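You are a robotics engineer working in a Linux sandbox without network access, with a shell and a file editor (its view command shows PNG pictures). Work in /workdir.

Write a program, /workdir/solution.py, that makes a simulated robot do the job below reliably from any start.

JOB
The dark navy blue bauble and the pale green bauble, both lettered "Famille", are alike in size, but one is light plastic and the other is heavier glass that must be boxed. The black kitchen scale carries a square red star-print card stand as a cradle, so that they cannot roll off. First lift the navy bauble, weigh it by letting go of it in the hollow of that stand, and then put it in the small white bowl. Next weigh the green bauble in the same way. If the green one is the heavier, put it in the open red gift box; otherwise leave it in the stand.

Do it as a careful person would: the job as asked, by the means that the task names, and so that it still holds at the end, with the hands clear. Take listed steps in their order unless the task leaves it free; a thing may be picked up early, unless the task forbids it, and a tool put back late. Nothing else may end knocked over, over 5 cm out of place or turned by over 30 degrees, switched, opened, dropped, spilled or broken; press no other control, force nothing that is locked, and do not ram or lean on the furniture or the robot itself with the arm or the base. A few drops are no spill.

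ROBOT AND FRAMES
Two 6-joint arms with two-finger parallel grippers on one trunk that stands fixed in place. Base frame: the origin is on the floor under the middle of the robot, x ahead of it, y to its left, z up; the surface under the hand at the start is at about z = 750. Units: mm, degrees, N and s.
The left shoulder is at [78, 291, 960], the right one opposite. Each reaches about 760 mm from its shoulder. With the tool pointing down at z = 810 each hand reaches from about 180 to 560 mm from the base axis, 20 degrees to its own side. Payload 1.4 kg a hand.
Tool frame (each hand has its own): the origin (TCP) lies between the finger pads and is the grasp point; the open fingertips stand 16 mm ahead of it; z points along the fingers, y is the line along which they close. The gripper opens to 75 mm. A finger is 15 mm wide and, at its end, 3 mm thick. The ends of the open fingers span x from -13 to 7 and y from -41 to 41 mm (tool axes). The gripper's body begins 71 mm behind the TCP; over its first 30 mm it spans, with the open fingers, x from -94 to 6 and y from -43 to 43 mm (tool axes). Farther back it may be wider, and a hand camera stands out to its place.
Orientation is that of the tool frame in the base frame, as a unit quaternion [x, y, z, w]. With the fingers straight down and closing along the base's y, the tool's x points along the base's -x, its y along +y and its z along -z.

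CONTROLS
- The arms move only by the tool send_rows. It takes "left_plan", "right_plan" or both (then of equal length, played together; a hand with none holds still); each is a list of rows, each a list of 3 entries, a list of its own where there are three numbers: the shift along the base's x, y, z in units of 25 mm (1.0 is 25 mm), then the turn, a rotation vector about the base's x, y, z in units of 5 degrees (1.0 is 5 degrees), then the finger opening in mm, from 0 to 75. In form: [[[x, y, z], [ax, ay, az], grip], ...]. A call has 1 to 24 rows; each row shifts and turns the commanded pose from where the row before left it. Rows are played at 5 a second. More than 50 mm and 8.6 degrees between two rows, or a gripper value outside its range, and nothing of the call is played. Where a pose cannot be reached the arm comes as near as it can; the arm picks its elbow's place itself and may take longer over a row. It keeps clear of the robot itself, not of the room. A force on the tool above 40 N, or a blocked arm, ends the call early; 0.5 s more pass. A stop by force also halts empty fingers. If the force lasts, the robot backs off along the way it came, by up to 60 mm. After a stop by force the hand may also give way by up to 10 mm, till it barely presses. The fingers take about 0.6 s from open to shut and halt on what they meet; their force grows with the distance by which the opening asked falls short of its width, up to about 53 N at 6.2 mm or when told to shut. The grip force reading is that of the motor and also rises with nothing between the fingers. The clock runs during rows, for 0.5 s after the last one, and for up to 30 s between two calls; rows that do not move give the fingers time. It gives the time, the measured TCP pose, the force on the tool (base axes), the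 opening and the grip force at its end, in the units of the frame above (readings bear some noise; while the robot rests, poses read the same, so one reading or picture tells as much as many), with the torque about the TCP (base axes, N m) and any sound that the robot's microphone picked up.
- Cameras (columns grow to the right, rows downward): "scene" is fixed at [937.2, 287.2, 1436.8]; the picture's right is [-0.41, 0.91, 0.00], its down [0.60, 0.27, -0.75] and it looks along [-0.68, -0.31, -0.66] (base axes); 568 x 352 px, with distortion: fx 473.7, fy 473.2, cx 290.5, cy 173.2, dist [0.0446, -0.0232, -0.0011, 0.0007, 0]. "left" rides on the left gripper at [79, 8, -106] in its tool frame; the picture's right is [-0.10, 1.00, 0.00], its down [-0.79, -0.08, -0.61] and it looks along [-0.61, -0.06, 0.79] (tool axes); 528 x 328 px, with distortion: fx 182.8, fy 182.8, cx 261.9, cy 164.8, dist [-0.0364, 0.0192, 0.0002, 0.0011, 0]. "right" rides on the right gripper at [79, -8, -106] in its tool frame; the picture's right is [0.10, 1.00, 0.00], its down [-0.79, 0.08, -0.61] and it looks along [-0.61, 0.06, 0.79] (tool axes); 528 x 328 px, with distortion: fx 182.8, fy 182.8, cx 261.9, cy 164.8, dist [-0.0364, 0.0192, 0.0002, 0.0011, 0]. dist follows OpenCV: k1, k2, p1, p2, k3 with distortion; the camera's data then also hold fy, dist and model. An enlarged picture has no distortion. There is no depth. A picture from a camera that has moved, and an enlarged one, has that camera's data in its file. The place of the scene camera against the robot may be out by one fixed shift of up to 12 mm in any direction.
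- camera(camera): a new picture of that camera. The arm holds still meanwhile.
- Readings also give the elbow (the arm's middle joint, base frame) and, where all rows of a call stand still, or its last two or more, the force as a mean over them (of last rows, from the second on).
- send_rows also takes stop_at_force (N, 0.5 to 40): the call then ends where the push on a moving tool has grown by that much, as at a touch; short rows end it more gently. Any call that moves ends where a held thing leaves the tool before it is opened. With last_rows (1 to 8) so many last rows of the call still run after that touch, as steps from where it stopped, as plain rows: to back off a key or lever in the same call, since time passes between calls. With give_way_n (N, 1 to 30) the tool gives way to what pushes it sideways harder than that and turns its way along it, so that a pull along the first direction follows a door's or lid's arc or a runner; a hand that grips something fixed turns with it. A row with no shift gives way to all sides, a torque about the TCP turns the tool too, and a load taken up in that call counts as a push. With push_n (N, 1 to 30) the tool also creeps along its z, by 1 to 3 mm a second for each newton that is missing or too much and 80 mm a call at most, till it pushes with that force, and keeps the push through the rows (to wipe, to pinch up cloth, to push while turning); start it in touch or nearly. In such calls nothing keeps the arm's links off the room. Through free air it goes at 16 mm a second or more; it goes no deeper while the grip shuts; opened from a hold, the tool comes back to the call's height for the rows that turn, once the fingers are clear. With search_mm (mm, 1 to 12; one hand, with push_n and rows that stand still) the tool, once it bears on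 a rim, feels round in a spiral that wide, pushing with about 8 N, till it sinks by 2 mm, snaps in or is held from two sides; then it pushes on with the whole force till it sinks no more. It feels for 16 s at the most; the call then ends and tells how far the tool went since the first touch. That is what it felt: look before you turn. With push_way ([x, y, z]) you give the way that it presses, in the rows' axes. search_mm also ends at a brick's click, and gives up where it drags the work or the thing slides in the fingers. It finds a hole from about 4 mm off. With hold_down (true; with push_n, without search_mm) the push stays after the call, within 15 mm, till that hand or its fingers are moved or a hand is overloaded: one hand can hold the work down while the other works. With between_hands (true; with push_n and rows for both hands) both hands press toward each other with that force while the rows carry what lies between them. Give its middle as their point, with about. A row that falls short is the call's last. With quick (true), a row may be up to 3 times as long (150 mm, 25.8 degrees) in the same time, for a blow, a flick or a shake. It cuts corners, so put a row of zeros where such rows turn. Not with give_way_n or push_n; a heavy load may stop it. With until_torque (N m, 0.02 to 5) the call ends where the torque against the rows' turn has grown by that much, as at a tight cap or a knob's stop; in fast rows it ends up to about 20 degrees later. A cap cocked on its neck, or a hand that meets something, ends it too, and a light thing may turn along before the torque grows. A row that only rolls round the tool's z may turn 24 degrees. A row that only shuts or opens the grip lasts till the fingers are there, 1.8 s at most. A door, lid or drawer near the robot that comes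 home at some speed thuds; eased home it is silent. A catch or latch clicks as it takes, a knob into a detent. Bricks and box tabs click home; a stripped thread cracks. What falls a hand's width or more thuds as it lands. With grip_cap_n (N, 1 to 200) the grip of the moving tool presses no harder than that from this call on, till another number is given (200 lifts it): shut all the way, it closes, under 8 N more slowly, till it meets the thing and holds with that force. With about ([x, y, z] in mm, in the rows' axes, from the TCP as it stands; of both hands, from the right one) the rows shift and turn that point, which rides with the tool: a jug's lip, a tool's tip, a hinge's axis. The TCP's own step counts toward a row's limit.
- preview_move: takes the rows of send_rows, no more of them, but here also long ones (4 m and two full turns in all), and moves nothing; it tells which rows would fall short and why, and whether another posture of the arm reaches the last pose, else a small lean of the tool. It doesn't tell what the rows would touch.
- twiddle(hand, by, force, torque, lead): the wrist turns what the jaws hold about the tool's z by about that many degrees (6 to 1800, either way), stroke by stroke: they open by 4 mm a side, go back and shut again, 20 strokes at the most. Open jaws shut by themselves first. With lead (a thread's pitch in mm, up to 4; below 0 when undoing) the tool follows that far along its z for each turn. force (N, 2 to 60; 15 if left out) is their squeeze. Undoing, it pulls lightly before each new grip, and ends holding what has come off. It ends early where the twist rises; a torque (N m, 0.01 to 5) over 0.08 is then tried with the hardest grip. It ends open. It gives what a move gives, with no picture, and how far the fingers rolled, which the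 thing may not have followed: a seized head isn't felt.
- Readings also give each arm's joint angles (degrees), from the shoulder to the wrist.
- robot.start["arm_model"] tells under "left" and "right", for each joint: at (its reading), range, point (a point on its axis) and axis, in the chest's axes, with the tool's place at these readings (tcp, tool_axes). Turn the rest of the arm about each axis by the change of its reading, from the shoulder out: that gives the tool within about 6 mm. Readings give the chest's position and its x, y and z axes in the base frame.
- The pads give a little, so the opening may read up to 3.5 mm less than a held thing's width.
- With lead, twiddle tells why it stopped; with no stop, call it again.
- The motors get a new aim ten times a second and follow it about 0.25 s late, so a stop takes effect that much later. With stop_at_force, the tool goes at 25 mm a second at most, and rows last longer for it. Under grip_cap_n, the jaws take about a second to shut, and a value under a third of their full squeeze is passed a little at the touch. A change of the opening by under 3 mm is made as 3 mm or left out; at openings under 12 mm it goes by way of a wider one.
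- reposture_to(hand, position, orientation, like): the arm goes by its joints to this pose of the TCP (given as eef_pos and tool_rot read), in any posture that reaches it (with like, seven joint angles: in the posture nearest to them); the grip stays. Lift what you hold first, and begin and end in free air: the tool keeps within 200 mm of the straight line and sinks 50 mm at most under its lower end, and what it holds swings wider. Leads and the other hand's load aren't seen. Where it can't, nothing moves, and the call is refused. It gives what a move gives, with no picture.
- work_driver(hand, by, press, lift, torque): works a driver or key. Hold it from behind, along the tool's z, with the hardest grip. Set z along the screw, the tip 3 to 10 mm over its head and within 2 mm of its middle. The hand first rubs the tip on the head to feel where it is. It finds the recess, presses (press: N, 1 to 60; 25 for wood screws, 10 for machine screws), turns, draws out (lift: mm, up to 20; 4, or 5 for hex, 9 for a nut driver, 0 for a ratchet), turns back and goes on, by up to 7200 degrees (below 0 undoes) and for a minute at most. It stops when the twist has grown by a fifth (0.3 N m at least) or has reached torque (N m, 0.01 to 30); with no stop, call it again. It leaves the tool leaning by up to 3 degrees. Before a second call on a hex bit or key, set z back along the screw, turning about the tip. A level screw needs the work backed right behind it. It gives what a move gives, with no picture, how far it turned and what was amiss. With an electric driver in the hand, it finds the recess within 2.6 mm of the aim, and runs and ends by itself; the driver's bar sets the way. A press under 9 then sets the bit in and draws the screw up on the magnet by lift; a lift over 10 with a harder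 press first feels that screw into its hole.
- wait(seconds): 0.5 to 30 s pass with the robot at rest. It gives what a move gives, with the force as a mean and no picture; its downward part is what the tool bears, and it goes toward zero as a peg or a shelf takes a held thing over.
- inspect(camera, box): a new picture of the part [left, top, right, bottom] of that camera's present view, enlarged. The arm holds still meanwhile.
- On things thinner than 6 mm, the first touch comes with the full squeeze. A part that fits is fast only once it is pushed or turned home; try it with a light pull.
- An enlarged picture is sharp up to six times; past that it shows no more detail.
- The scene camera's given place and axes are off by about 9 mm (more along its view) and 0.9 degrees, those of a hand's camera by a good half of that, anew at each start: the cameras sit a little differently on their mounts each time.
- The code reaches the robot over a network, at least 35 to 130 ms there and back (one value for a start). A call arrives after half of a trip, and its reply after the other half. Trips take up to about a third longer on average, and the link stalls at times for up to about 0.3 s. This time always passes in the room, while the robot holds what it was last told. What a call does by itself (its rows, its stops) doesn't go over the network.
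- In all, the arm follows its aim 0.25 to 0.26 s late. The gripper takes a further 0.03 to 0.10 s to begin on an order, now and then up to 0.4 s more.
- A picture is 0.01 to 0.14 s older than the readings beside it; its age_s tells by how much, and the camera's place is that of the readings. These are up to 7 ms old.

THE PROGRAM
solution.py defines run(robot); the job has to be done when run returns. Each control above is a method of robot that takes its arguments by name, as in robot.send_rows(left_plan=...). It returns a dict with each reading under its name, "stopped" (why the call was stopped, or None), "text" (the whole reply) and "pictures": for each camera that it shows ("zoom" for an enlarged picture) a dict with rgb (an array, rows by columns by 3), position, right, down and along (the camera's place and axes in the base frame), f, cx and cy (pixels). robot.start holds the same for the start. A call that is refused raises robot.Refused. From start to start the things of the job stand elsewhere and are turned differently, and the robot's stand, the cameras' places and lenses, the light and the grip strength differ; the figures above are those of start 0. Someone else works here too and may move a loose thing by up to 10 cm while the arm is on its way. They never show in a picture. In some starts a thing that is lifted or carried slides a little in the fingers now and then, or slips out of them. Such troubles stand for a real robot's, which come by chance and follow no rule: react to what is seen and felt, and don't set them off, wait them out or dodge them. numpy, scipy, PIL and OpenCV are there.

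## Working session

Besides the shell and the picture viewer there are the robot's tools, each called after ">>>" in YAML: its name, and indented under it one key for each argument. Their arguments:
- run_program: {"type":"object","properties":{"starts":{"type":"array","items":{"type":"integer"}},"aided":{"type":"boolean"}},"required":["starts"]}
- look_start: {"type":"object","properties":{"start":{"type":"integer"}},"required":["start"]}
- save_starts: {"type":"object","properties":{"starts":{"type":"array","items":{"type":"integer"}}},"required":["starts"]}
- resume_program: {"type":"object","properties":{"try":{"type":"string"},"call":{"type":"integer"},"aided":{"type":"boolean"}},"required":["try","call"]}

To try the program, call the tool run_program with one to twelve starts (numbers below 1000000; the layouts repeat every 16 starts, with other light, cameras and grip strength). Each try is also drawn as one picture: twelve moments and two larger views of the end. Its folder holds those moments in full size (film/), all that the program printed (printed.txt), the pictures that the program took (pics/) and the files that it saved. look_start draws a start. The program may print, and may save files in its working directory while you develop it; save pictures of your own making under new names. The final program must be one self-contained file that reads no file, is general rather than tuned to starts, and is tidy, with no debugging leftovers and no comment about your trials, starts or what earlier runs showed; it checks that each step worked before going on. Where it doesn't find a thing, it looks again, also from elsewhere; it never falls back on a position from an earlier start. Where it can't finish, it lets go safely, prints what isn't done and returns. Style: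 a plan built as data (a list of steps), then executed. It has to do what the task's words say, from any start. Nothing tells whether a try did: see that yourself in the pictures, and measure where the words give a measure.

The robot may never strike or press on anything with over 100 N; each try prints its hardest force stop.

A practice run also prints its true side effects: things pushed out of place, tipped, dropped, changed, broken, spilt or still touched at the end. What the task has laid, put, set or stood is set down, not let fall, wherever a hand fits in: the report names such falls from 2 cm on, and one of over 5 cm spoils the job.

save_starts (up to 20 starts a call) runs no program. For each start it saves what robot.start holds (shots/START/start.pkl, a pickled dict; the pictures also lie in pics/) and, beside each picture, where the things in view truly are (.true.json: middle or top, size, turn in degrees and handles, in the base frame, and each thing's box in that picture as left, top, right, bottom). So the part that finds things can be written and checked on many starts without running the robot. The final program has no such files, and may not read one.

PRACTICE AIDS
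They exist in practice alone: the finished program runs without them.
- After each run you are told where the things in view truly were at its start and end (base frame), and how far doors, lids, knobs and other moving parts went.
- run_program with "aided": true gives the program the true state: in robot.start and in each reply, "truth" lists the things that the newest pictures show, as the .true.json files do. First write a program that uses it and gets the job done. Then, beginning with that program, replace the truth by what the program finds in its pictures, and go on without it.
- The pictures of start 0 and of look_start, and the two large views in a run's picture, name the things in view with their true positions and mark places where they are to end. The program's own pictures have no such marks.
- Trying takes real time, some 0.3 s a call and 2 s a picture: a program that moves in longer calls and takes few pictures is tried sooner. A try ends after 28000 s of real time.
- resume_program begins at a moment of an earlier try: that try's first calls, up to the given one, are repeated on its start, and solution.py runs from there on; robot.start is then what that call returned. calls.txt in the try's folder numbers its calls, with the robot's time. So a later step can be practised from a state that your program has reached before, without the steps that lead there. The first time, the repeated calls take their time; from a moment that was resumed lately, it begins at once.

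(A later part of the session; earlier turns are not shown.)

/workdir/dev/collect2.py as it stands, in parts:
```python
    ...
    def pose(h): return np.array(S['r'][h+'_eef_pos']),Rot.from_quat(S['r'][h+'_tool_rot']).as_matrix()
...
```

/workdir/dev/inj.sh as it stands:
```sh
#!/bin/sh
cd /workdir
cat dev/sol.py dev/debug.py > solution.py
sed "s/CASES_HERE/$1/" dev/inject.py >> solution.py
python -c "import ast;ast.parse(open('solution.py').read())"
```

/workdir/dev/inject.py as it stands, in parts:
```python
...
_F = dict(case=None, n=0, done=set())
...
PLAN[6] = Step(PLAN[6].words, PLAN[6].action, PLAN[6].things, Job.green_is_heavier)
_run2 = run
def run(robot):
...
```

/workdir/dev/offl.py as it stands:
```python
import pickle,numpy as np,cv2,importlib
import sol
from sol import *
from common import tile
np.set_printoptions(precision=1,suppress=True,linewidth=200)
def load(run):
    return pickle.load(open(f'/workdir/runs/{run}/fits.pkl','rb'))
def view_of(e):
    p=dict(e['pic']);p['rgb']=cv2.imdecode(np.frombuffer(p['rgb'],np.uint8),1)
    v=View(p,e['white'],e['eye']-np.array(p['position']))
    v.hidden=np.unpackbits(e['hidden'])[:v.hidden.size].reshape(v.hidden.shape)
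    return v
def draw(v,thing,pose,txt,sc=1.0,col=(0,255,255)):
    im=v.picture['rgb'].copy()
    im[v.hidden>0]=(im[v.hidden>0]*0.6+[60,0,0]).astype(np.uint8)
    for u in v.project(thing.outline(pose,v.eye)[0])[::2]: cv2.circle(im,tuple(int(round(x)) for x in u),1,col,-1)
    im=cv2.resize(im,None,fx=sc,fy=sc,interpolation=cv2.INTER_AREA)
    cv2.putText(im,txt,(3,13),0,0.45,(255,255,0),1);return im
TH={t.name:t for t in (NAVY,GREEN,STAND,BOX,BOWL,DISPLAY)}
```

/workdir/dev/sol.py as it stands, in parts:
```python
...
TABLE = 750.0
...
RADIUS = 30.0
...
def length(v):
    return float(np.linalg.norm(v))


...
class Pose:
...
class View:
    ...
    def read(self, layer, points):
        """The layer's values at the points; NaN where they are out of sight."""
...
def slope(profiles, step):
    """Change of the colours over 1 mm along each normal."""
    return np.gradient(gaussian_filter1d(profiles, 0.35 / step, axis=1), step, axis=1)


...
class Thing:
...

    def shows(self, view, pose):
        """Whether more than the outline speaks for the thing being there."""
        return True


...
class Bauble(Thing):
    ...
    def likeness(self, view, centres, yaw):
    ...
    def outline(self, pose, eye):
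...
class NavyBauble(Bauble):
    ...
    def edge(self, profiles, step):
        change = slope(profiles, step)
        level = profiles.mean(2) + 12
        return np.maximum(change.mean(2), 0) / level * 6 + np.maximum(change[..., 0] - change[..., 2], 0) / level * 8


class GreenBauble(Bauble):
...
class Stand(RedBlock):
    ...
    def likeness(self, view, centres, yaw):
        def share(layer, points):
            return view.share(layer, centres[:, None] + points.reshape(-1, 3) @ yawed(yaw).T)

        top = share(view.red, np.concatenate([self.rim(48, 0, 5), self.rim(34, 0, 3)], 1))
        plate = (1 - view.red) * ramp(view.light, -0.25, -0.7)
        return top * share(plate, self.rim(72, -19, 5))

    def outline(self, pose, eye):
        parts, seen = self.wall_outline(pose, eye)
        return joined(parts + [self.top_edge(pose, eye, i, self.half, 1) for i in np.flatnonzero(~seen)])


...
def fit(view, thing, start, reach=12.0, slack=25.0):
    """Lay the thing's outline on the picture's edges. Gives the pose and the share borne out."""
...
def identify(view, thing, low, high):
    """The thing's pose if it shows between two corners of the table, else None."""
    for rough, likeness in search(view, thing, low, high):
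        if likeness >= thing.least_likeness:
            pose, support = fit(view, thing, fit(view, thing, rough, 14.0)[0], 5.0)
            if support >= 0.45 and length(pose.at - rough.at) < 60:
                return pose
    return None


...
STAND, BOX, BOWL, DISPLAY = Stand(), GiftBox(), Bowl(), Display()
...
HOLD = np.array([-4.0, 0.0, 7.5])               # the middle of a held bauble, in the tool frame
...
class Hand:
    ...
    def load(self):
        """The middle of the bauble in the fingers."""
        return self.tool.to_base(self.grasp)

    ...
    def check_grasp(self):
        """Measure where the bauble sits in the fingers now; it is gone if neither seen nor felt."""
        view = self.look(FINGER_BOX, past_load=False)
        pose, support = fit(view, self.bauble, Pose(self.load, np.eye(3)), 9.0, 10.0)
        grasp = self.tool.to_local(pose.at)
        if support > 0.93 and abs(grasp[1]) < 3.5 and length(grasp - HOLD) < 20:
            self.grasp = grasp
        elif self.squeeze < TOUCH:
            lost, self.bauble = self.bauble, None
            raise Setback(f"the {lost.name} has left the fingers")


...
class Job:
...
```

```bash
cd /workdir/dev && cat > /tmp/ed.py <<'EOF'
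p='/workdir/dev/sol.py'; s=open(p).read()
def rep(a,b,n=1):
    global s
    assert s.count(a)==n,(a,s.count(a))
    s=s.replace(a,b)
rep('''        change = slope(profiles, step)
        level = profiles.mean(2) + 20
        greyer = np.maximum(change[..., 0] + change[..., 2] - 2 * change[..., 1], 0)
        return (np.abs(change.mean(2)) * 5 + greyer * 7) / level
''','''        """Mostly where the tint ends: what the glass mirrors makes bright edges inside its outline."""
        red, green, blue = np.moveaxis(slope(np.log(profiles + 8), step), 2, 0)
        tint = 12 * np.maximum(blue - green, 0) + 2 * np.maximum(red + blue - 2 * green, 0)
        return tint + 0.43 * np.abs(red + green + blue)
''')
rep("if support >= 0.45 and","if support >= 0.35 and")
open(p,'w').write(s)
EOF
python /tmp/ed.py; cat > t_gr5.py <<'EOF'
from offl import *
import glob,os
from multiprocessing import Pool
def job(run):
    out=[]
    for e in load(run):
        if 'bauble' in e['thing'] and (e['reach'],e['slack'])==(9.0,10.0):
            v=view_of(e); t=TH[e['thing']]; p,s=fit(v,t,Pose(*e['start']),9.0,10.0); out.append((e['thing'],s,t.likeness(v,p.at[None],0)[0]))
    return out
if __name__=='__main__':
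    runs=[os.path.basename(r) for p in ('030','033','034','035') for r in glob.glob(f'/workdir/runs/{p}*')]
    R=sum(Pool(4).map(job,runs),[]); np.set_printoptions(precision=2)
    for n in ('navy bauble','green bauble'):
        A=np.array([r[1:] for r in R if r[0]==n]); A=A[np.argsort(A[:,1])]; print(n,len(A),A[:9].T,'min sup of held',A[A[:,1]>0.3,0].min())
EOF
python t_gr5.py
```

```text
navy bauble 185 [[ 0.38  0.37  0.82  0.33  1.    1.    1.    1.    1.  ]
 [-0.16 -0.08 -0.04  0.    0.59  0.62  0.65  0.65  0.65]] min sup of held 1.0
green bauble 168 [[ 0.5   0.79  0.63  1.    1.    1.    0.99  0.99  1.  ]
 [-0.06 -0.01  0.05  0.73  0.74  0.75  0.75  0.75  0.76]] min sup of held 0.9066666666666666
```

```bash
cd /workdir && cat > /tmp/ed.py <<'EOF'
p='/workdir/dev/sol.py'; s=open(p).read()
def rep(a,b,n=1):
    global s
    assert s.count(a)==n,(a,s.count(a))
    s=s.replace(a,b)
rep('''    def shows(self, view, pose):
        lying = TABLE + RADIUS - 20 < pose.at[2] < TABLE + RADIUS + 65
        return lying and self.likeness(view, pose.at[None], 0.0)[0] >= self.least_likeness
''','''    def has_its_colour(self, view, pose):
        return self.likeness(view, pose.at[None], 0.0)[0] >= self.least_likeness

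    def shows(self, view, pose):
        return TABLE + RADIUS - 20 < pose.at[2] < TABLE + RADIUS + 65 and self.has_its_colour(view, pose)
''')
rep('''        if support > 0.93 and abs(grasp[1]) < 3.5 and length(grasp - HOLD) < 20:
''','''        between = abs(grasp[1]) < 3.5 and length(grasp - HOLD) < 20
        if between and support > 0.85 and self.bauble.has_its_colour(view, pose):
''')
open(p,'w').write(s)
p='/workdir/dev/inject.py'; s=open(p).read()
rep("_run2 = run","""_spot = Job.spot
Job.spot = lambda self, hand, thing, place: None if 'nobox' in _F['case'] and thing is BOX else _spot(self, hand, thing, place)
_run2 = run""")
open(p,'w').write(s)
EOF
python /tmp/ed.py; python - <<'EOF'
import re,glob
for f in sorted(glob.glob('/workdir/runs/03[034]*/printed.txt')):
    t=open(f).read(); out=[]
    for n in ('navy','green'):
        m=re.findall(n+r' bau.*true \[(.*?)\]',t.split('Done: lay the '+n)[0].split('bauble in the bowl')[-1]); out.append(len(set(m)))
    print(f.split('/')[-2][4:],out,end='; ')
EOF
dev/inj.sh "{2:('nobox',), 14:('lift_g1',), 3:('mid_g2',), 13:('lift_n1',)}"
```

```text
start0 [1, 1]; start13 [1, 1]; start14 [1, 1]; start8 [1, 1]; start1 [1, 1]; start2 [1, 1]; start4 [1, 1]; start5 [1, 1]; start6 [1, 1]; start103 [1, 1]; start11 [1, 1]; start12 [1, 1]; start15 [1, 1]; start211 [1, 1]; start322 [1, 1]; start437 [1, 1]; start9 [1, 1]; 
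```

>>> run_program:
  starts: [2,14,3,13]
  aided: true

```text
start 2: the program ran to its end; ended at 678 s after 528 calls; force stops 0; side effects: none; picture: runs/036_start2/film.png
truly, at the start (base frame, mm): bauble middle [491.0, -46.0, 814.0], turned -27.0 degrees; red star-print card stand top [331.0, 81.0, 785.0], turned -93.0 degrees; bead bowl top [304.0, 298.0, 754.0], turned 104.0 degrees; bauble middle [592.0, -45.0, 801.0], turned -32.0 degrees; gift box top [345.0, -97.0, 754.0], turned -94.0 degrees; star-print card stand middle [331.0, 81.0, 781.0], turned -90.0 degrees; bauble cap middle [393.0, -579.0, 830.0], turned -56.0 degrees; acrylic disc middle [350.0, -456.0, 751.0], turned -70.0 degrees; wooden peg middle [213.0, -413.0, 746.0], turned -90.0 degrees; bauble middle [379.0, -572.0, 797.0], turned -56.0 degrees; kitchen scale middle [313.0, 80.0, 761.0], turned -90.0 degrees; acrylic disc middle [317.0, -353.0, 751.0], turned -60.0 degrees; eighteen euro price card middle [285.0, -548.0, 753.0], turned -86.0 degrees; weighing bowl middle [304.0, 298.0, 774.0], turned 104.0 degrees; kitchen scale tare button middle [227.0, 26.0, 774.0], slid to -0.0 (shut 0.0, open 2.0); speckled card stand middle [389.0, -560.0, 761.0], turned -89.0 degrees
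truly, at the end (base frame, mm): bauble middle [301.0, 300.0, 785.0], turned -10.0 degrees; red star-print card stand top [331.0, 88.0, 784.0], turned -93.0 degrees; bead bowl top [304.0, 299.0, 754.0], turned 104.0 degrees; bauble middle [332.0, 91.0, 814.0], turned -35.0 degrees; bauble cap middle [307.0, 335.0, 793.0], turned -10.0 degrees; weighing bowl middle [304.0, 299.0, 774.0], turned 104.0 degrees; christmas disc price card middle [327.0, -234.0, 787.0], turned -72.0 degrees; acrylic disc middle [317.0, -353.0, 751.0], turned -60.0 degrees; wooden peg middle [213.0, -413.0, 746.0], turned -90.0 degrees; acrylic disc middle [394.0, -287.0, 751.0], turned -52.0 degrees; acrylic disc middle [350.0, -456.0, 751.0], turned -70.0 degrees; acrylic disc middle [419.0, -391.0, 751.0], turned -62.0 degrees; bauble cap middle [343.0, 122.0, 796.0], turned -35.0 degrees; bauble middle [504.0, -303.0, 789.0], turned -36.0 degrees; bauble middle [503.0, -223.0, 790.0], turned -33.0 degrees; bauble cap middle [526.0, -273.0, 795.0], turned -36.0 degrees
truly, parts that move: kitchen scale tare button slides from 0 (shut) to 2 (open) mm: -0 at the start, -0 to -0 on the way, -0 at the end

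start 14: the program ran to its end; ended at 442 s after 411 calls; force stops 0; side effects: none; picture: runs/036_start14/film.png
truly, at the start (base frame, mm): bauble middle [541.0, 3.0, 814.0], turned -27.0 degrees; red star-print card stand top [381.0, 131.0, 785.0], turned -93.0 degrees; bead bowl top [344.0, 315.0, 754.0], turned -136.0 degrees; bauble middle [642.0, 5.0, 801.0], turned -32.0 degrees; gift box top [332.0, -63.0, 754.0], turned 79.0 degrees; bauble cap middle [443.0, -529.0, 830.0], turned -56.0 degrees; bauble middle [429.0, -522.0, 797.0], turned -56.0 degrees; star-print card stand middle [381.0, 131.0, 781.0], turned -90.0 degrees; kitchen scale middle [363.0, 130.0, 761.0], turned -90.0 degrees; eighteen euro price card middle [335.0, -498.0, 753.0], turned -86.0 degrees; speckled card stand middle [439.0, -510.0, 761.0], turned -89.0 degrees; acrylic disc middle [400.0, -406.0, 751.0], turned -70.0 degrees; kitchen scale tare button middle [277.0, 76.0, 774.0], slid to -0.0 (shut 0.0, open 2.0); weighing bowl middle [344.0, 315.0, 774.0], turned -136.0 degrees; bauble cap middle [549.0, -481.0, 831.0], turned -60.0 degrees; bauble cap middle [442.0, -645.0, 831.0], turned -64.0 degrees
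truly, at the end (base frame, mm): bauble middle [345.0, 317.0, 785.0], turned -30.0 degrees; red star-print card stand top [384.0, 147.0, 784.0], turned -94.0 degrees; bead bowl top [344.0, 315.0, 754.0], turned -137.0 degrees; bauble middle [334.0, -58.0, 783.0], turned -72.0 degrees; gift box top [332.0, -63.0, 754.0], turned 79.0 degrees; bauble cap middle [362.0, 348.0, 795.0], turned -30.0 degrees; weighing bowl middle [344.0, 315.0, 774.0], turned -137.0 degrees; wooden peg middle [263.0, -363.0, 746.0], turned -90.0 degrees; acrylic disc middle [367.0, -303.0, 751.0], turned -60.0 degrees; christmas disc price card middle [377.0, -184.0, 787.0], turned -72.0 degrees; acrylic disc middle [400.0, -406.0, 751.0], turned -70.0 degrees; star-print card stand middle [384.0, 147.0, 781.0], turned -91.0 degrees; eighteen euro price card middle [335.0, -498.0, 753.0], turned -86.0 degrees; acrylic disc middle [444.0, -237.0, 751.0], turned -52.0 degrees; acrylic disc middle [469.0, -341.0, 751.0], turned -62.0 degrees; bauble cap middle [443.0, -529.0, 830.0], turned -56.0 degrees
truly, parts that move: kitchen scale tare button slides from 0 (shut) to 2 (open) mm: -0 at the start, -0 to -0 on the way, -0 at the end

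start 3: the program ran to its end; ended at 530 s after 442 calls; force stops 0; side effects: none; picture: runs/036_start3/film.png
truly, at the start (base frame, mm): bauble middle [441.0, -47.0, 814.0], turned -27.0 degrees; red star-print card stand top [281.0, 81.0, 785.0], turned -93.0 degrees; bead bowl top [310.0, 233.0, 754.0], turned 5.0 degrees; bauble middle [542.0, -45.0, 801.0], turned -32.0 degrees; gift box top [245.0, -85.0, 754.0], turned -67.0 degrees; gift box middle [245.0, -85.0, 786.0], turned -67.0 degrees; bauble cap middle [464.0, 101.0, 795.0], turned -25.0 degrees; weighing bowl middle [310.0, 233.0, 774.0], turned 5.0 degrees; christmas disc price card middle [277.0, -234.0, 787.0], turned -72.0 degrees; star-print card stand middle [281.0, 81.0, 781.0], turned -90.0 degrees; bauble middle [449.0, 70.0, 786.0], turned -25.0 degrees; bauble cap middle [457.0, -15.0, 823.0], turned -27.0 degrees; kitchen scale middle [263.0, 80.0, 761.0], turned -90.0 degrees; bauble middle [470.0, -153.0, 787.0], turned -32.0 degrees; bauble cap middle [473.0, -193.0, 797.0], turned -33.0 degrees; bauble cap middle [488.0, -123.0, 794.0], turned -32.0 degrees
truly, at the end (base frame, mm): bauble middle [307.0, 234.0, 785.0], turned 1.0 degrees; red star-print card stand top [275.0, 88.0, 784.0], turned -90.0 degrees; bauble middle [321.0, -55.0, 782.0], turned 7.0 degrees; gift box top [245.0, -85.0, 754.0], turned -67.0 degrees; christmas disc price card middle [277.0, -234.0, 787.0], turned -72.0 degrees; acrylic disc middle [267.0, -353.0, 751.0], turned -60.0 degrees; weighing bowl middle [309.0, 233.0, 774.0], turned 5.0 degrees; acrylic disc middle [344.0, -287.0, 751.0], turned -52.0 degrees; acrylic disc middle [369.0, -391.0, 751.0], turned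 -62.0 degrees; acrylic disc middle [300.0, -456.0, 751.0], turned -70.0 degrees; bauble middle [454.0, -303.0, 789.0], turned -36.0 degrees; wooden peg middle [163.0, -413.0, 746.0], turned -90.0 degrees; bauble cap middle [476.0, -273.0, 795.0], turned -36.0 degrees; bauble middle [453.0, -223.0, 790.0], turned -33.0 degrees; bauble cap middle [511.0, -284.0, 831.0], turned -41.0 degrees; bauble cap middle [343.0, -579.0, 830.0], turned -56.0 degrees
truly, parts that move: kitchen scale tare button slides from 0 (shut) to 2 (open) mm: -0 at the start, -0 to -0 on the way, -0 at the end

start 13: the program ran to its end; ended at 375 s after 358 calls; force stops 0; side effects: none; picture: runs/036_start13/film.png
truly, at the start (base frame, mm): bauble middle [491.0, 4.0, 814.0], turned -27.0 degrees; red star-print card stand top [331.0, 131.0, 785.0], turned -93.0 degrees; bead bowl top [281.0, 339.0, 754.0], turned -121.0 degrees; bauble middle [592.0, 5.0, 801.0], turned -32.0 degrees; gift box top [281.0, -46.0, 754.0], turned -84.0 degrees; bauble cap middle [393.0, -529.0, 830.0], turned -56.0 degrees; bauble middle [379.0, -522.0, 797.0], turned -56.0 degrees; bauble cap middle [499.0, -481.0, 831.0], turned -60.0 degrees; speckled card stand middle [389.0, -510.0, 761.0], turned -89.0 degrees; bauble middle [491.0, -465.0, 797.0], turned -60.0 degrees; acrylic disc middle [350.0, -406.0, 751.0], turned -70.0 degrees; eighteen euro price card middle [285.0, -498.0, 753.0], turned -86.0 degrees; bauble cap middle [392.0, -645.0, 831.0], turned -64.0 degrees; bauble cap middle [495.0, -612.0, 831.0], turned -66.0 degrees; speckled card stand middle [502.0, -451.0, 761.0], turned -88.0 degrees; bauble middle [380.0, -638.0, 797.0], turned -64.0 degrees
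truly, at the end (base frame, mm): bauble middle [279.0, 337.0, 783.0], turned -31.0 degrees; red star-print card stand top [330.0, 133.0, 785.0], turned -93.0 degrees; bead bowl top [281.0, 340.0, 754.0], turned -120.0 degrees; bauble middle [278.0, -45.0, 782.0], turned 23.0 degrees; weighing bowl middle [281.0, 340.0, 774.0], turned -120.0 degrees; acrylic disc middle [317.0, -303.0, 751.0], turned -60.0 degrees; wooden peg middle [213.0, -363.0, 746.0], turned -90.0 degrees; christmas disc price card middle [327.0, -184.0, 787.0], turned -72.0 degrees; acrylic disc middle [350.0, -406.0, 751.0], turned -70.0 degrees; acrylic disc middle [419.0, -341.0, 751.0], turned -62.0 degrees; acrylic disc middle [394.0, -237.0, 751.0], turned -52.0 degrees; bauble cap middle [393.0, -529.0, 830.0], turned -56.0 degrees; eighteen euro price card middle [285.0, -498.0, 753.0], turned -86.0 degrees; bauble middle [379.0, -522.0, 797.0], turned -56.0 degrees; star-print card stand middle [330.0, 133.0, 781.0], turned -90.0 degrees; kitchen scale middle [313.0, 130.0, 761.0], turned -90.0 degrees
truly, parts that move: kitchen scale tare button slides from 0 (shut) to 2 (open) mm: -0 at the start, -0 to -0 on the way, -0 at the end
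```

```bash
cd /workdir && for d in runs/036*; do echo "== $d"; grep -E "INJECTED|!!|Setback|Giving|Not done|shows|sees_in False|failed|Traceback|Error" $d/printed.txt | cut -c1-150 | uniq | head -12; done; python dev/gstat.py 036 | tail -n +5
```

```text
== runs/036_start13
   INJECTED case 13 ('lift_n1',)
   INJECTED drop at [493.4   1.4 840.2]
Setback while trying to lay the navy bauble in the stand: the navy bauble has left the fingers.
Setback while trying to lay the navy bauble in the stand: the fingers did not close well on the navy bauble.
With the navy bauble the scale shows 24 g.
With the green bauble the scale shows 28 g.
== runs/036_start14
   INJECTED case 14 ('lift_g1',)
With the navy bauble the scale shows 24 g.
   INJECTED drop at [640.4   5.1 815.4]
Setback while trying to lay the green bauble in the stand: the green bauble has left the fingers.
With the green bauble the scale shows 28 g.
== runs/036_start2
   INJECTED case 2 ('nobox',)
With the navy bauble the scale shows 24 g.
With the green bauble the scale shows 28 g.
Setback while trying to put the green bauble in the box: the gift box is nowhere to be seen.
Not done: put the green bauble in the box; see that the green bauble is in the stand; see that the navy bauble is in the bowl.
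== runs/036_start3
   INJECTED case 3 ('mid_g2',)
With the navy bauble the scale shows 24 g.
With the green bauble the scale shows 28 g.
   INJECTED drop at [316.9  -7.3 846.5]
Setback while trying to put the green bauble in the box: the green bauble has left the fingers.
Setback while trying to put the green bauble in the box: the green bauble is not where it was.
Not done: put the green bauble in the box; see that the green bauble is in the stand; see that the navy bauble is in the bowl.
green 9 track [-4.3 -0.1  7. ] [1.1 1.2 1.4] first [-4.7  0.5  7.   6.9] [2.2 0.6 1.1 0.3] last [-3.6  0.   6.5  6.9] [2.3 0.6 1.7 0.4]
  z first [5.4 5.5 5.9 6.9 7.  7.6 7.8 7.9 8.9]
  z last [3.7 4.9 5.4 5.9 6.3 6.9 7.8 7.9 9.6]
  min force [5.9 6.  6.6 6.6 6.7 6.7 6.8 7.  7.4]
036_start13 green [-3.4, 0.9, 4.8] -6 -0 9 | -6 -0 9 | -4 -1 4 | -4 -1 4 F 6.7
036_start14 green [-3.3, 1.0, 9.0] -7 1 6 | -5 -1 8 | -2 1 10 | -1 0 10 F 5.9
```

```bash
cd /workdir; wc -l dev/sol.py; sed -n 1,400p dev/sol.py
```

```text
1110 dev/sol.py
"""Weigh the navy and the green bauble in the stand on the scale, and put each where it belongs.

The scene camera tells roughly where things are. The hand cameras then measure each thing against
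the fingers, or against the bauble in them, because the arms' own readings are not exact enough.
Lengths are in mm and angles in degrees; places are in the base frame unless said otherwise.
"""
import re
from dataclasses import dataclass
from typing import Callable

import cv2
import numpy as np
from scipy.ndimage import gaussian_filter1d
from scipy.spatial.transform import Rotation

TABLE = 750.0
WORK_AREA = ((170.0, -340.0), (780.0, 440.0))
TRAVEL_HEIGHT = 905.0
RADIUS = 30.0
UP = np.array([0.0, 0.0, 1.0])


class Setback(Exception):
    """A step did not work out, and may be tried again."""


class Mishap(Exception):
    """Something has happened that trying again cannot mend."""


# ---------------------------------------------------------------- geometry

def length(v):
    return float(np.linalg.norm(v))


def unit(v):
    return v / np.maximum(np.linalg.norm(v, axis=-1, keepdims=True), 1e-9)


def ramp(x, zero, one):
    """0 at `zero`, 1 at `one`, straight in between and flat beyond."""
    return np.clip((x - zero) / (one - zero), 0.0, 1.0)


def wrapped(degrees):
    return (degrees + 180.0) % 360.0 - 180.0


def bearing(v):
    return float(np.degrees(np.arctan2(v[1], v[0])))


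def yawed(degrees):
    return Rotation.from_euler("z", degrees, degrees=True).as_matrix()


def circle(count, radius=1.0):
    a = np.arange(count) * 2 * np.pi / count
    return radius * np.column_stack([np.cos(a), np.sin(a), np.zeros(count)])


def lattice(xs, ys, zs):
    return np.stack(np.meshgrid(xs, ys, zs, indexing="ij"), -1).reshape(-1, 3).astype(float)


def across(rays):
    """Two unit vectors square to each ray and to each other."""
    first = unit(np.cross(rays, [0.31, 0.95, 0.05]))
    return first, np.cross(unit(rays), first)


@dataclass(frozen=True)
class Pose:
    at: np.ndarray
    axes: np.ndarray

    def to_base(self, points):
        return self.at + np.asarray(points) @ self.axes.T

    def to_local(self, points):
        return (np.asarray(points) - self.at) @ self.axes

    def shifted(self, by):
        return Pose(self.at + by, self.axes)

    @property
    def yaw(self):
        return bearing(self.axes[:, 0])


# ---------------------------------------------------------------- pictures

def white_of(picture):
    """The colour that white has in this camera, green being 1."""
    rgb = picture["rgb"].reshape(-1, 3).astype(float)
    rgb = rgb[rgb.max(1) < 250]
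    white = np.median(rgb[rgb.min(1) >= np.percentile(rgb.min(1), 85)], axis=0)
    return white / white[1]


class View:
    """A picture that is read at points of the base frame."""

    def __init__(self, picture, white, shift=0.0):
        self.picture = picture
        self.eye = np.asarray(picture["position"], float) + shift
        self.axes = np.array([picture["right"], picture["down"], picture["along"]], float)
        self.rgb = cv2.GaussianBlur((picture["rgb"] / white).astype(np.float32), (0, 0), 0.7)
        soft = np.log(cv2.GaussianBlur(self.rgb, (0, 0), 1.2) + 6)
        self.warm = soft[..., 0] - soft[..., 1]
        self.cool = soft[..., 2] - soft[..., 1]
        self.red = ramp(self.warm, 0.3, 0.55)
        self.light = soft.mean(2) - np.percentile(soft.mean(2), 97)
        self.rough = cv2.blur(np.abs(cv2.Laplacian(soft.mean(2), cv2.CV_32F)), (3, 3))
        self.hidden = np.zeros(self.light.shape, np.uint8)
        self.size = np.array(self.light.shape[::-1])

    def project(self, points):
        local = ((points - self.eye) @ self.axes.T).astype(np.float32)
        depth = np.maximum(local[..., 2], 1.0)
        x, y = np.clip(local[..., 0] / depth, -3, 3), np.clip(local[..., 1] / depth, -3, 3)
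        pic = self.picture
        if "dist" in pic:
            k1, k2, p1, p2 = (float(k) for k in pic["dist"][:4])
            r2 = np.minimum(x * x + y * y, 3.2)
            gain = 1 + r2 * (k1 + k2 * r2)
            x, y = (x * gain + 2 * p1 * x * y + p2 * (r2 + 2 * x * x),
                    y * gain + 2 * p2 * x * y + p1 * (r2 + 2 * y * y))
        return np.stack([pic["cx"] + pic["f"] * x, pic["cy"] + pic.get("fy", pic["f"]) * y], -1)

    def read(self, layer, points):
        """The layer's values at the points; NaN where they are out of sight."""
        layer = layer.astype(np.float32)
        layer[self.hidden > 0] = np.nan
        pixels = self.project(points).reshape(-1, 2).astype(np.float32)
        count = len(pixels)
        pixels = np.pad(pixels, ((0, -count % 1024), (0, 0))).reshape(-1, 1024, 2)
        values = cv2.remap(layer, pixels, None, cv2.INTER_LINEAR, borderValue=(np.nan,) * 4)
        return values.reshape((-1,) + layer.shape[2:])[:count].reshape(points.shape[:-1] + layer.shape[2:])

    def share(self, layer, points, weights=1.0):
        """Mean of a layer over each row of points; what is out of sight counts half, as zero."""
        values = self.read(layer, points)
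        weights = np.broadcast_to(weights, values.shape)
        total = (weights * np.where(np.isfinite(values), 1.0, 0.5)).sum(-1)
        return (weights * np.nan_to_num(values)).sum(-1) / np.maximum(total, 1e-6)

    def box_around(self, point, half):
        """The part of the picture within `half` mm of the point, as inspect takes it."""
        pixels = min(half * self.picture["f"] / length(point - self.eye) + 8, 140)
        middle = np.clip(self.project(point), pixels, self.size - pixels)
        return [int(edge) for edge in (*(middle - pixels), *(middle + pixels))]

    def hide(self, points):
        """Leave out the part of the picture that the points span."""
        cv2.fillConvexPoly(self.hidden, cv2.convexHull(np.round(self.project(points)).astype(np.int32)), 1)

    def hide_bauble(self, centre):
        first, second = across(centre - self.eye)
        ring = circle(24, RADIUS + 3.5)
        self.hide(centre + ring[:, :1] * first + ring[:, 1:2] * second)

    def hide_hand(self, tool, gap):
        inner, outer = gap / 2 - 1.5, gap / 2 + 2
        finger = np.array([(9, inner, 18), (9, outer + 3, 18), (-9, inner, 18), (9, outer + 13, -20),
                           (9, outer + 30, -50), (-75, inner, -45), (9, inner, -60)])
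        for part in (finger, finger * [1, -1, 1], lattice((-96, 9), (-75, 75), (-60, -100))):
            self.hide(tool.to_base(part))


# ---------------------------------------------------------------- things
#
# A thing tells how well a picture suits it at given places (likeness), where its outline runs
# (outline: points and outward normals), and what an outline looks like (edge: from colours
# along the normals).

def slope(profiles, step):
    """Change of the colours over 1 mm along each normal."""
    return np.gradient(gaussian_filter1d(profiles, 0.35 / step, axis=1), step, axis=1)


def segment(start, end, outward, eye, spacing=3.0):
    count = max(2, int(length(end - start) / spacing))
    points = start + np.linspace(0.06, 0.94, count)[:, None] * (end - start)
    normals = unit(np.cross(end - start, points - eye))
    return points, normals * np.sign(normals @ outward)[:, None]


def joined(parts):
    return tuple(np.concatenate(column) for column in zip(*parts))


class Thing:
    yaws = (0.0,)
    turns = (0.0, 0.0, 0.0)
    least_likeness = 0.3
    least_support = 0.5
    spacing = 6.0
    extent = 90.0

    def shows(self, view, pose):
        """Whether more than the outline speaks for the thing being there."""
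        return True


class Holder(Thing):
    """Takes a bauble. The heights are those of the bauble's middle over the holder's origin."""
    stages = ()         # heights at which the hand is lined up on the way in
    release = 0.0       # the height at which it lets go
    clear_view = 0.0    # from this height up, the holder hides nothing of the held bauble
    rest = 0.0          # the height at which the bauble lies
    room = (0.0, 0.0)   # how far from there, sideways and up, it still counts as inside
    opening = 75.0      # how far the fingers may open inside
    deepest = -np.inf   # how low the TCP may go before the fingers, which thicken upward, jam

    def headings(self, pose):
        """The headings with which the fingers fit in; None for any."""
        return None

    def contains(self, pose, centre):
        offset = pose.to_local(centre) - self.rest * UP
        return length(offset[:2]) < self.room[0] and abs(offset[2]) < self.room[1]


class Bauble(Thing):
    heights = (TABLE + 52.0,)
    least_support = 0.7
    extent = 45.0

    def __init__(self, name):
        self.name = name

    def likeness(self, view, centres, yaw):
        first, second = across(centres - view.eye)

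        def disc(rings):
            flat = np.concatenate(rings)
            return centres[:, None] + flat[:, :1] * first[:, None] + flat[:, 1:2] * second[:, None]

        colour = self.colour(view)
        inside = view.share(colour, disc([circle(6, 8), circle(12, 17), circle(18, 24)]))
        return inside - view.share(colour, disc([circle(24, 39)]))

    def has_its_colour(self, view, pose):
        return self.likeness(view, pose.at[None], 0.0)[0] >= self.least_likeness

    def shows(self, view, pose):
        return TABLE + RADIUS - 20 < pose.at[2] < TABLE + RADIUS + 65 and self.has_its_colour(view, pose)

    def outline(self, pose, eye):
        ray = pose.at - eye
        first, second = across(ray)
        lean = RADIUS / length(ray)
        ring = circle(120)
        normals = np.sqrt(1 - lean ** 2) * (ring[:, :1] * first + ring[:, 1:2] * second) - lean * unit(ray)
        return pose.at + RADIUS * normals, normals


class NavyBauble(Bauble):
    def colour(self, view):
        hue = ramp(view.cool, 0.06, 0.13) * ramp(view.warm, -0.19, -0.13) * ramp(view.warm, 0.08, 0.0)
        return hue * ramp(view.light, -0.8, -1.15)

    def edge(self, profiles, step):
        change = slope(profiles, step)
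        level = profiles.mean(2) + 12
        return np.maximum(change.mean(2), 0) / level * 6 + np.maximum(change[..., 0] - change[..., 2], 0) / level * 8


class GreenBauble(Bauble):
    def colour(self, view):
        return ramp(view.warm, -0.02, -0.07) * ramp(view.warm, -0.5, -0.35) * ramp(view.cool, -0.03, -0.1)

    def edge(self, profiles, step):
        """Mostly where the tint ends: what the glass mirrors makes bright edges inside its outline."""
        red, green, blue = np.moveaxis(slope(np.log(profiles + 8), step), 2, 0)
        tint = 12 * np.maximum(blue - green, 0) + 2 * np.maximum(red + blue - 2 * green, 0)
        return tint + 0.43 * np.abs(red + green + blue)


class RedBlock(Holder):
    """A square block; its origin is the middle of its top."""
    yaws = tuple(np.arange(-45.0, 45.0, 15.0))
    turns = (3.0, 3.0, 10.0)
    spacing = 8.0
    SIDES = np.array([[1.0, 0, 0], [0, 1.0, 0], [-1.0, 0, 0], [0, -1.0, 0]])

    def edge(self, profiles, step):
        excess = profiles[..., 0] - profiles[..., 1]
        redness = np.nan_to_num(excess / (profiles[..., 0] + profiles[..., 1] + 20))
        beyond = np.minimum(np.arange(profiles.shape[1]) + round(2.5 / step), profiles.shape[1] - 1)
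        return np.maximum(-slope(excess, step), 0) / 10 * ramp(redness[:, beyond], 0.3, 0.18)

    def rim(self, half, z, count):
        along = np.linspace(-0.8, 0.8, count)[:, None] * half
        return np.array([half * side + along * np.cross(UP, side) + z * UP for side in self.SIDES])

    def faces_seen(self, local_eyes):
        return local_eyes @ self.SIDES.T - self.half

    def wall_outline(self, pose, eye):
        """The lower and upright edges of the red walls that face the eye."""
        seen = self.faces_seen(pose.to_local(eye)) > 3
        parts = []
        for i in np.flatnonzero(seen):
            side, along = self.SIDES[i], np.cross(UP, self.SIDES[i])
            ends = [self.half * (side + sign * along) for sign in (-1, 1)]
            foot = -self.depth * UP
            parts.append(segment(*pose.to_base([ends[0] + foot, ends[1] + foot]), pose.axes @ -UP, eye))
            for end, sign in zip(ends, (-1, 1)):
                if not seen[(i + sign) % 4]:
                    parts.append(segment(*pose.to_base([end, end + foot]), pose.axes @ (sign * along), eye))
        return parts, seen

    def top_edge(self, pose, eye, i, half, sign):
        side, along = self.SIDES[i], np.cross(UP, self.SIDES[i])
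        ends = pose.to_base([half * (side - along), half * (side + along)])
        return segment(*ends, pose.axes @ (sign * side), eye)


class Stand(RedBlock):
    name = "red card stand"
    half, depth = 54.5, 21.0
    heights = (TABLE + 41.0,)
    stages, release, clear_view = (56.0, 40.0, 31.0), 29.0, 35.0
    rest, room = 24.0, (10.0, 14.0)

    def likeness(self, view, centres, yaw):
        def share(layer, points):
            return view.share(layer, centres[:, None] + points.reshape(-1, 3) @ yawed(yaw).T)

        top = share(view.red, np.concatenate([self.rim(48, 0, 5), self.rim(34, 0, 3)], 1))
        plate = (1 - view.red) * ramp(view.light, -0.25, -0.7)
        return top * share(plate, self.rim(72, -19, 5))

    def outline(self, pose, eye):
        parts, seen = self.wall_outline(pose, eye)
        return joined(parts + [self.top_edge(pose, eye, i, self.half, 1) for i in np.flatnonzero(~seen)])


class GiftBox(RedBlock):
    name = "gift box"
    half, depth = 50.5, 72.0
    heights = (TABLE + 72.0,)
    stages, release, clear_view = (46.0, 12.0, -10.0), -26.0, 40.0
    rest, room, opening, deepest = -38.0, (45.0, 30.0), 62.0, -20.0

    def headings(self, pose):
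        return [pose.yaw + turn for turn in (0, 90, 180, 270)]

    def likeness(self, view, centres, yaw):
        turn = yawed(yaw)

        def share(layer, points, weights=1.0):
            return view.share(layer, centres[:, None] + points.reshape(-1, 3) @ turn.T, weights)

        walls = np.concatenate([self.rim(self.half, z, 4) for z in (-10, -34, -58)], 1)
        facing = np.repeat(np.maximum(self.faces_seen((view.eye - centres) @ turn), 0), walls.shape[1], 1)
        lining = ramp(np.hypot(view.warm - 0.05, view.cool), 0.22, 0.12) * ramp(view.light, -1.9, -1.4) \
            * ramp(view.rough, 0.08, 0.04)
        opening = share(lining, np.concatenate([self.rim(41, 0, 4), self.rim(20, 0, 2)], 1))
        paper = np.maximum(view.red, ramp(view.cool, -0.3, -0.5))
        before = share(view.red, self.rim(66, -72, 12), facing)
        return share(paper, walls, facing) * opening - 0.7 * before

    def outline(self, pose, eye):
        parts, _ = self.wall_outline(pose, eye)
        return joined(parts + [self.top_edge(pose, eye, i, self.half - 1.2, -1) for i in range(4)])


class Bowl(Holder):
    """Its origin is the middle of its rim."""
    name = "white bowl"
    rim = 49.2
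    heights = (TABLE + 48.5,)
    turns = (3.0, 3.0, 0.0)
    spacing = 3.0
    least_likeness = 0.2
    stages, release, clear_view = (46.0, 14.0), -5.0, 10.0
    rest, room, opening = -14.5, (32.0, 20.0), 67.0

    def likeness(self, view, centres, yaw):
        grey = np.log(view.rgb.mean(2) + 10)
        china = ramp(view.light, -1.2, -0.8) * ramp(np.hypot(view.warm, view.cool), 0.2, 0.12) \
            * ramp(view.rough, 0.05, 0.025)
        plain = view.share(china, centres[:, None] + np.concatenate([circle(4, 15), circle(8, 34)]))
        kept = plain > 0.4
        score = np.zeros(len(centres))
        if kept.any():
            outward = circle(32)
            ring = centres[kept][:, None] + self.rim * outward

            def step(direction):
                change = view.read(grey, ring + 2 * direction) - view.read(grey, ring - 2 * direction)
                return ramp(np.abs(np.nan_to_num(change)), 0.0, 0.07)

            score[kept] = plain[kept] * (step(outward) - step(np.cross(UP, outward))).mean(1)
        return score
```

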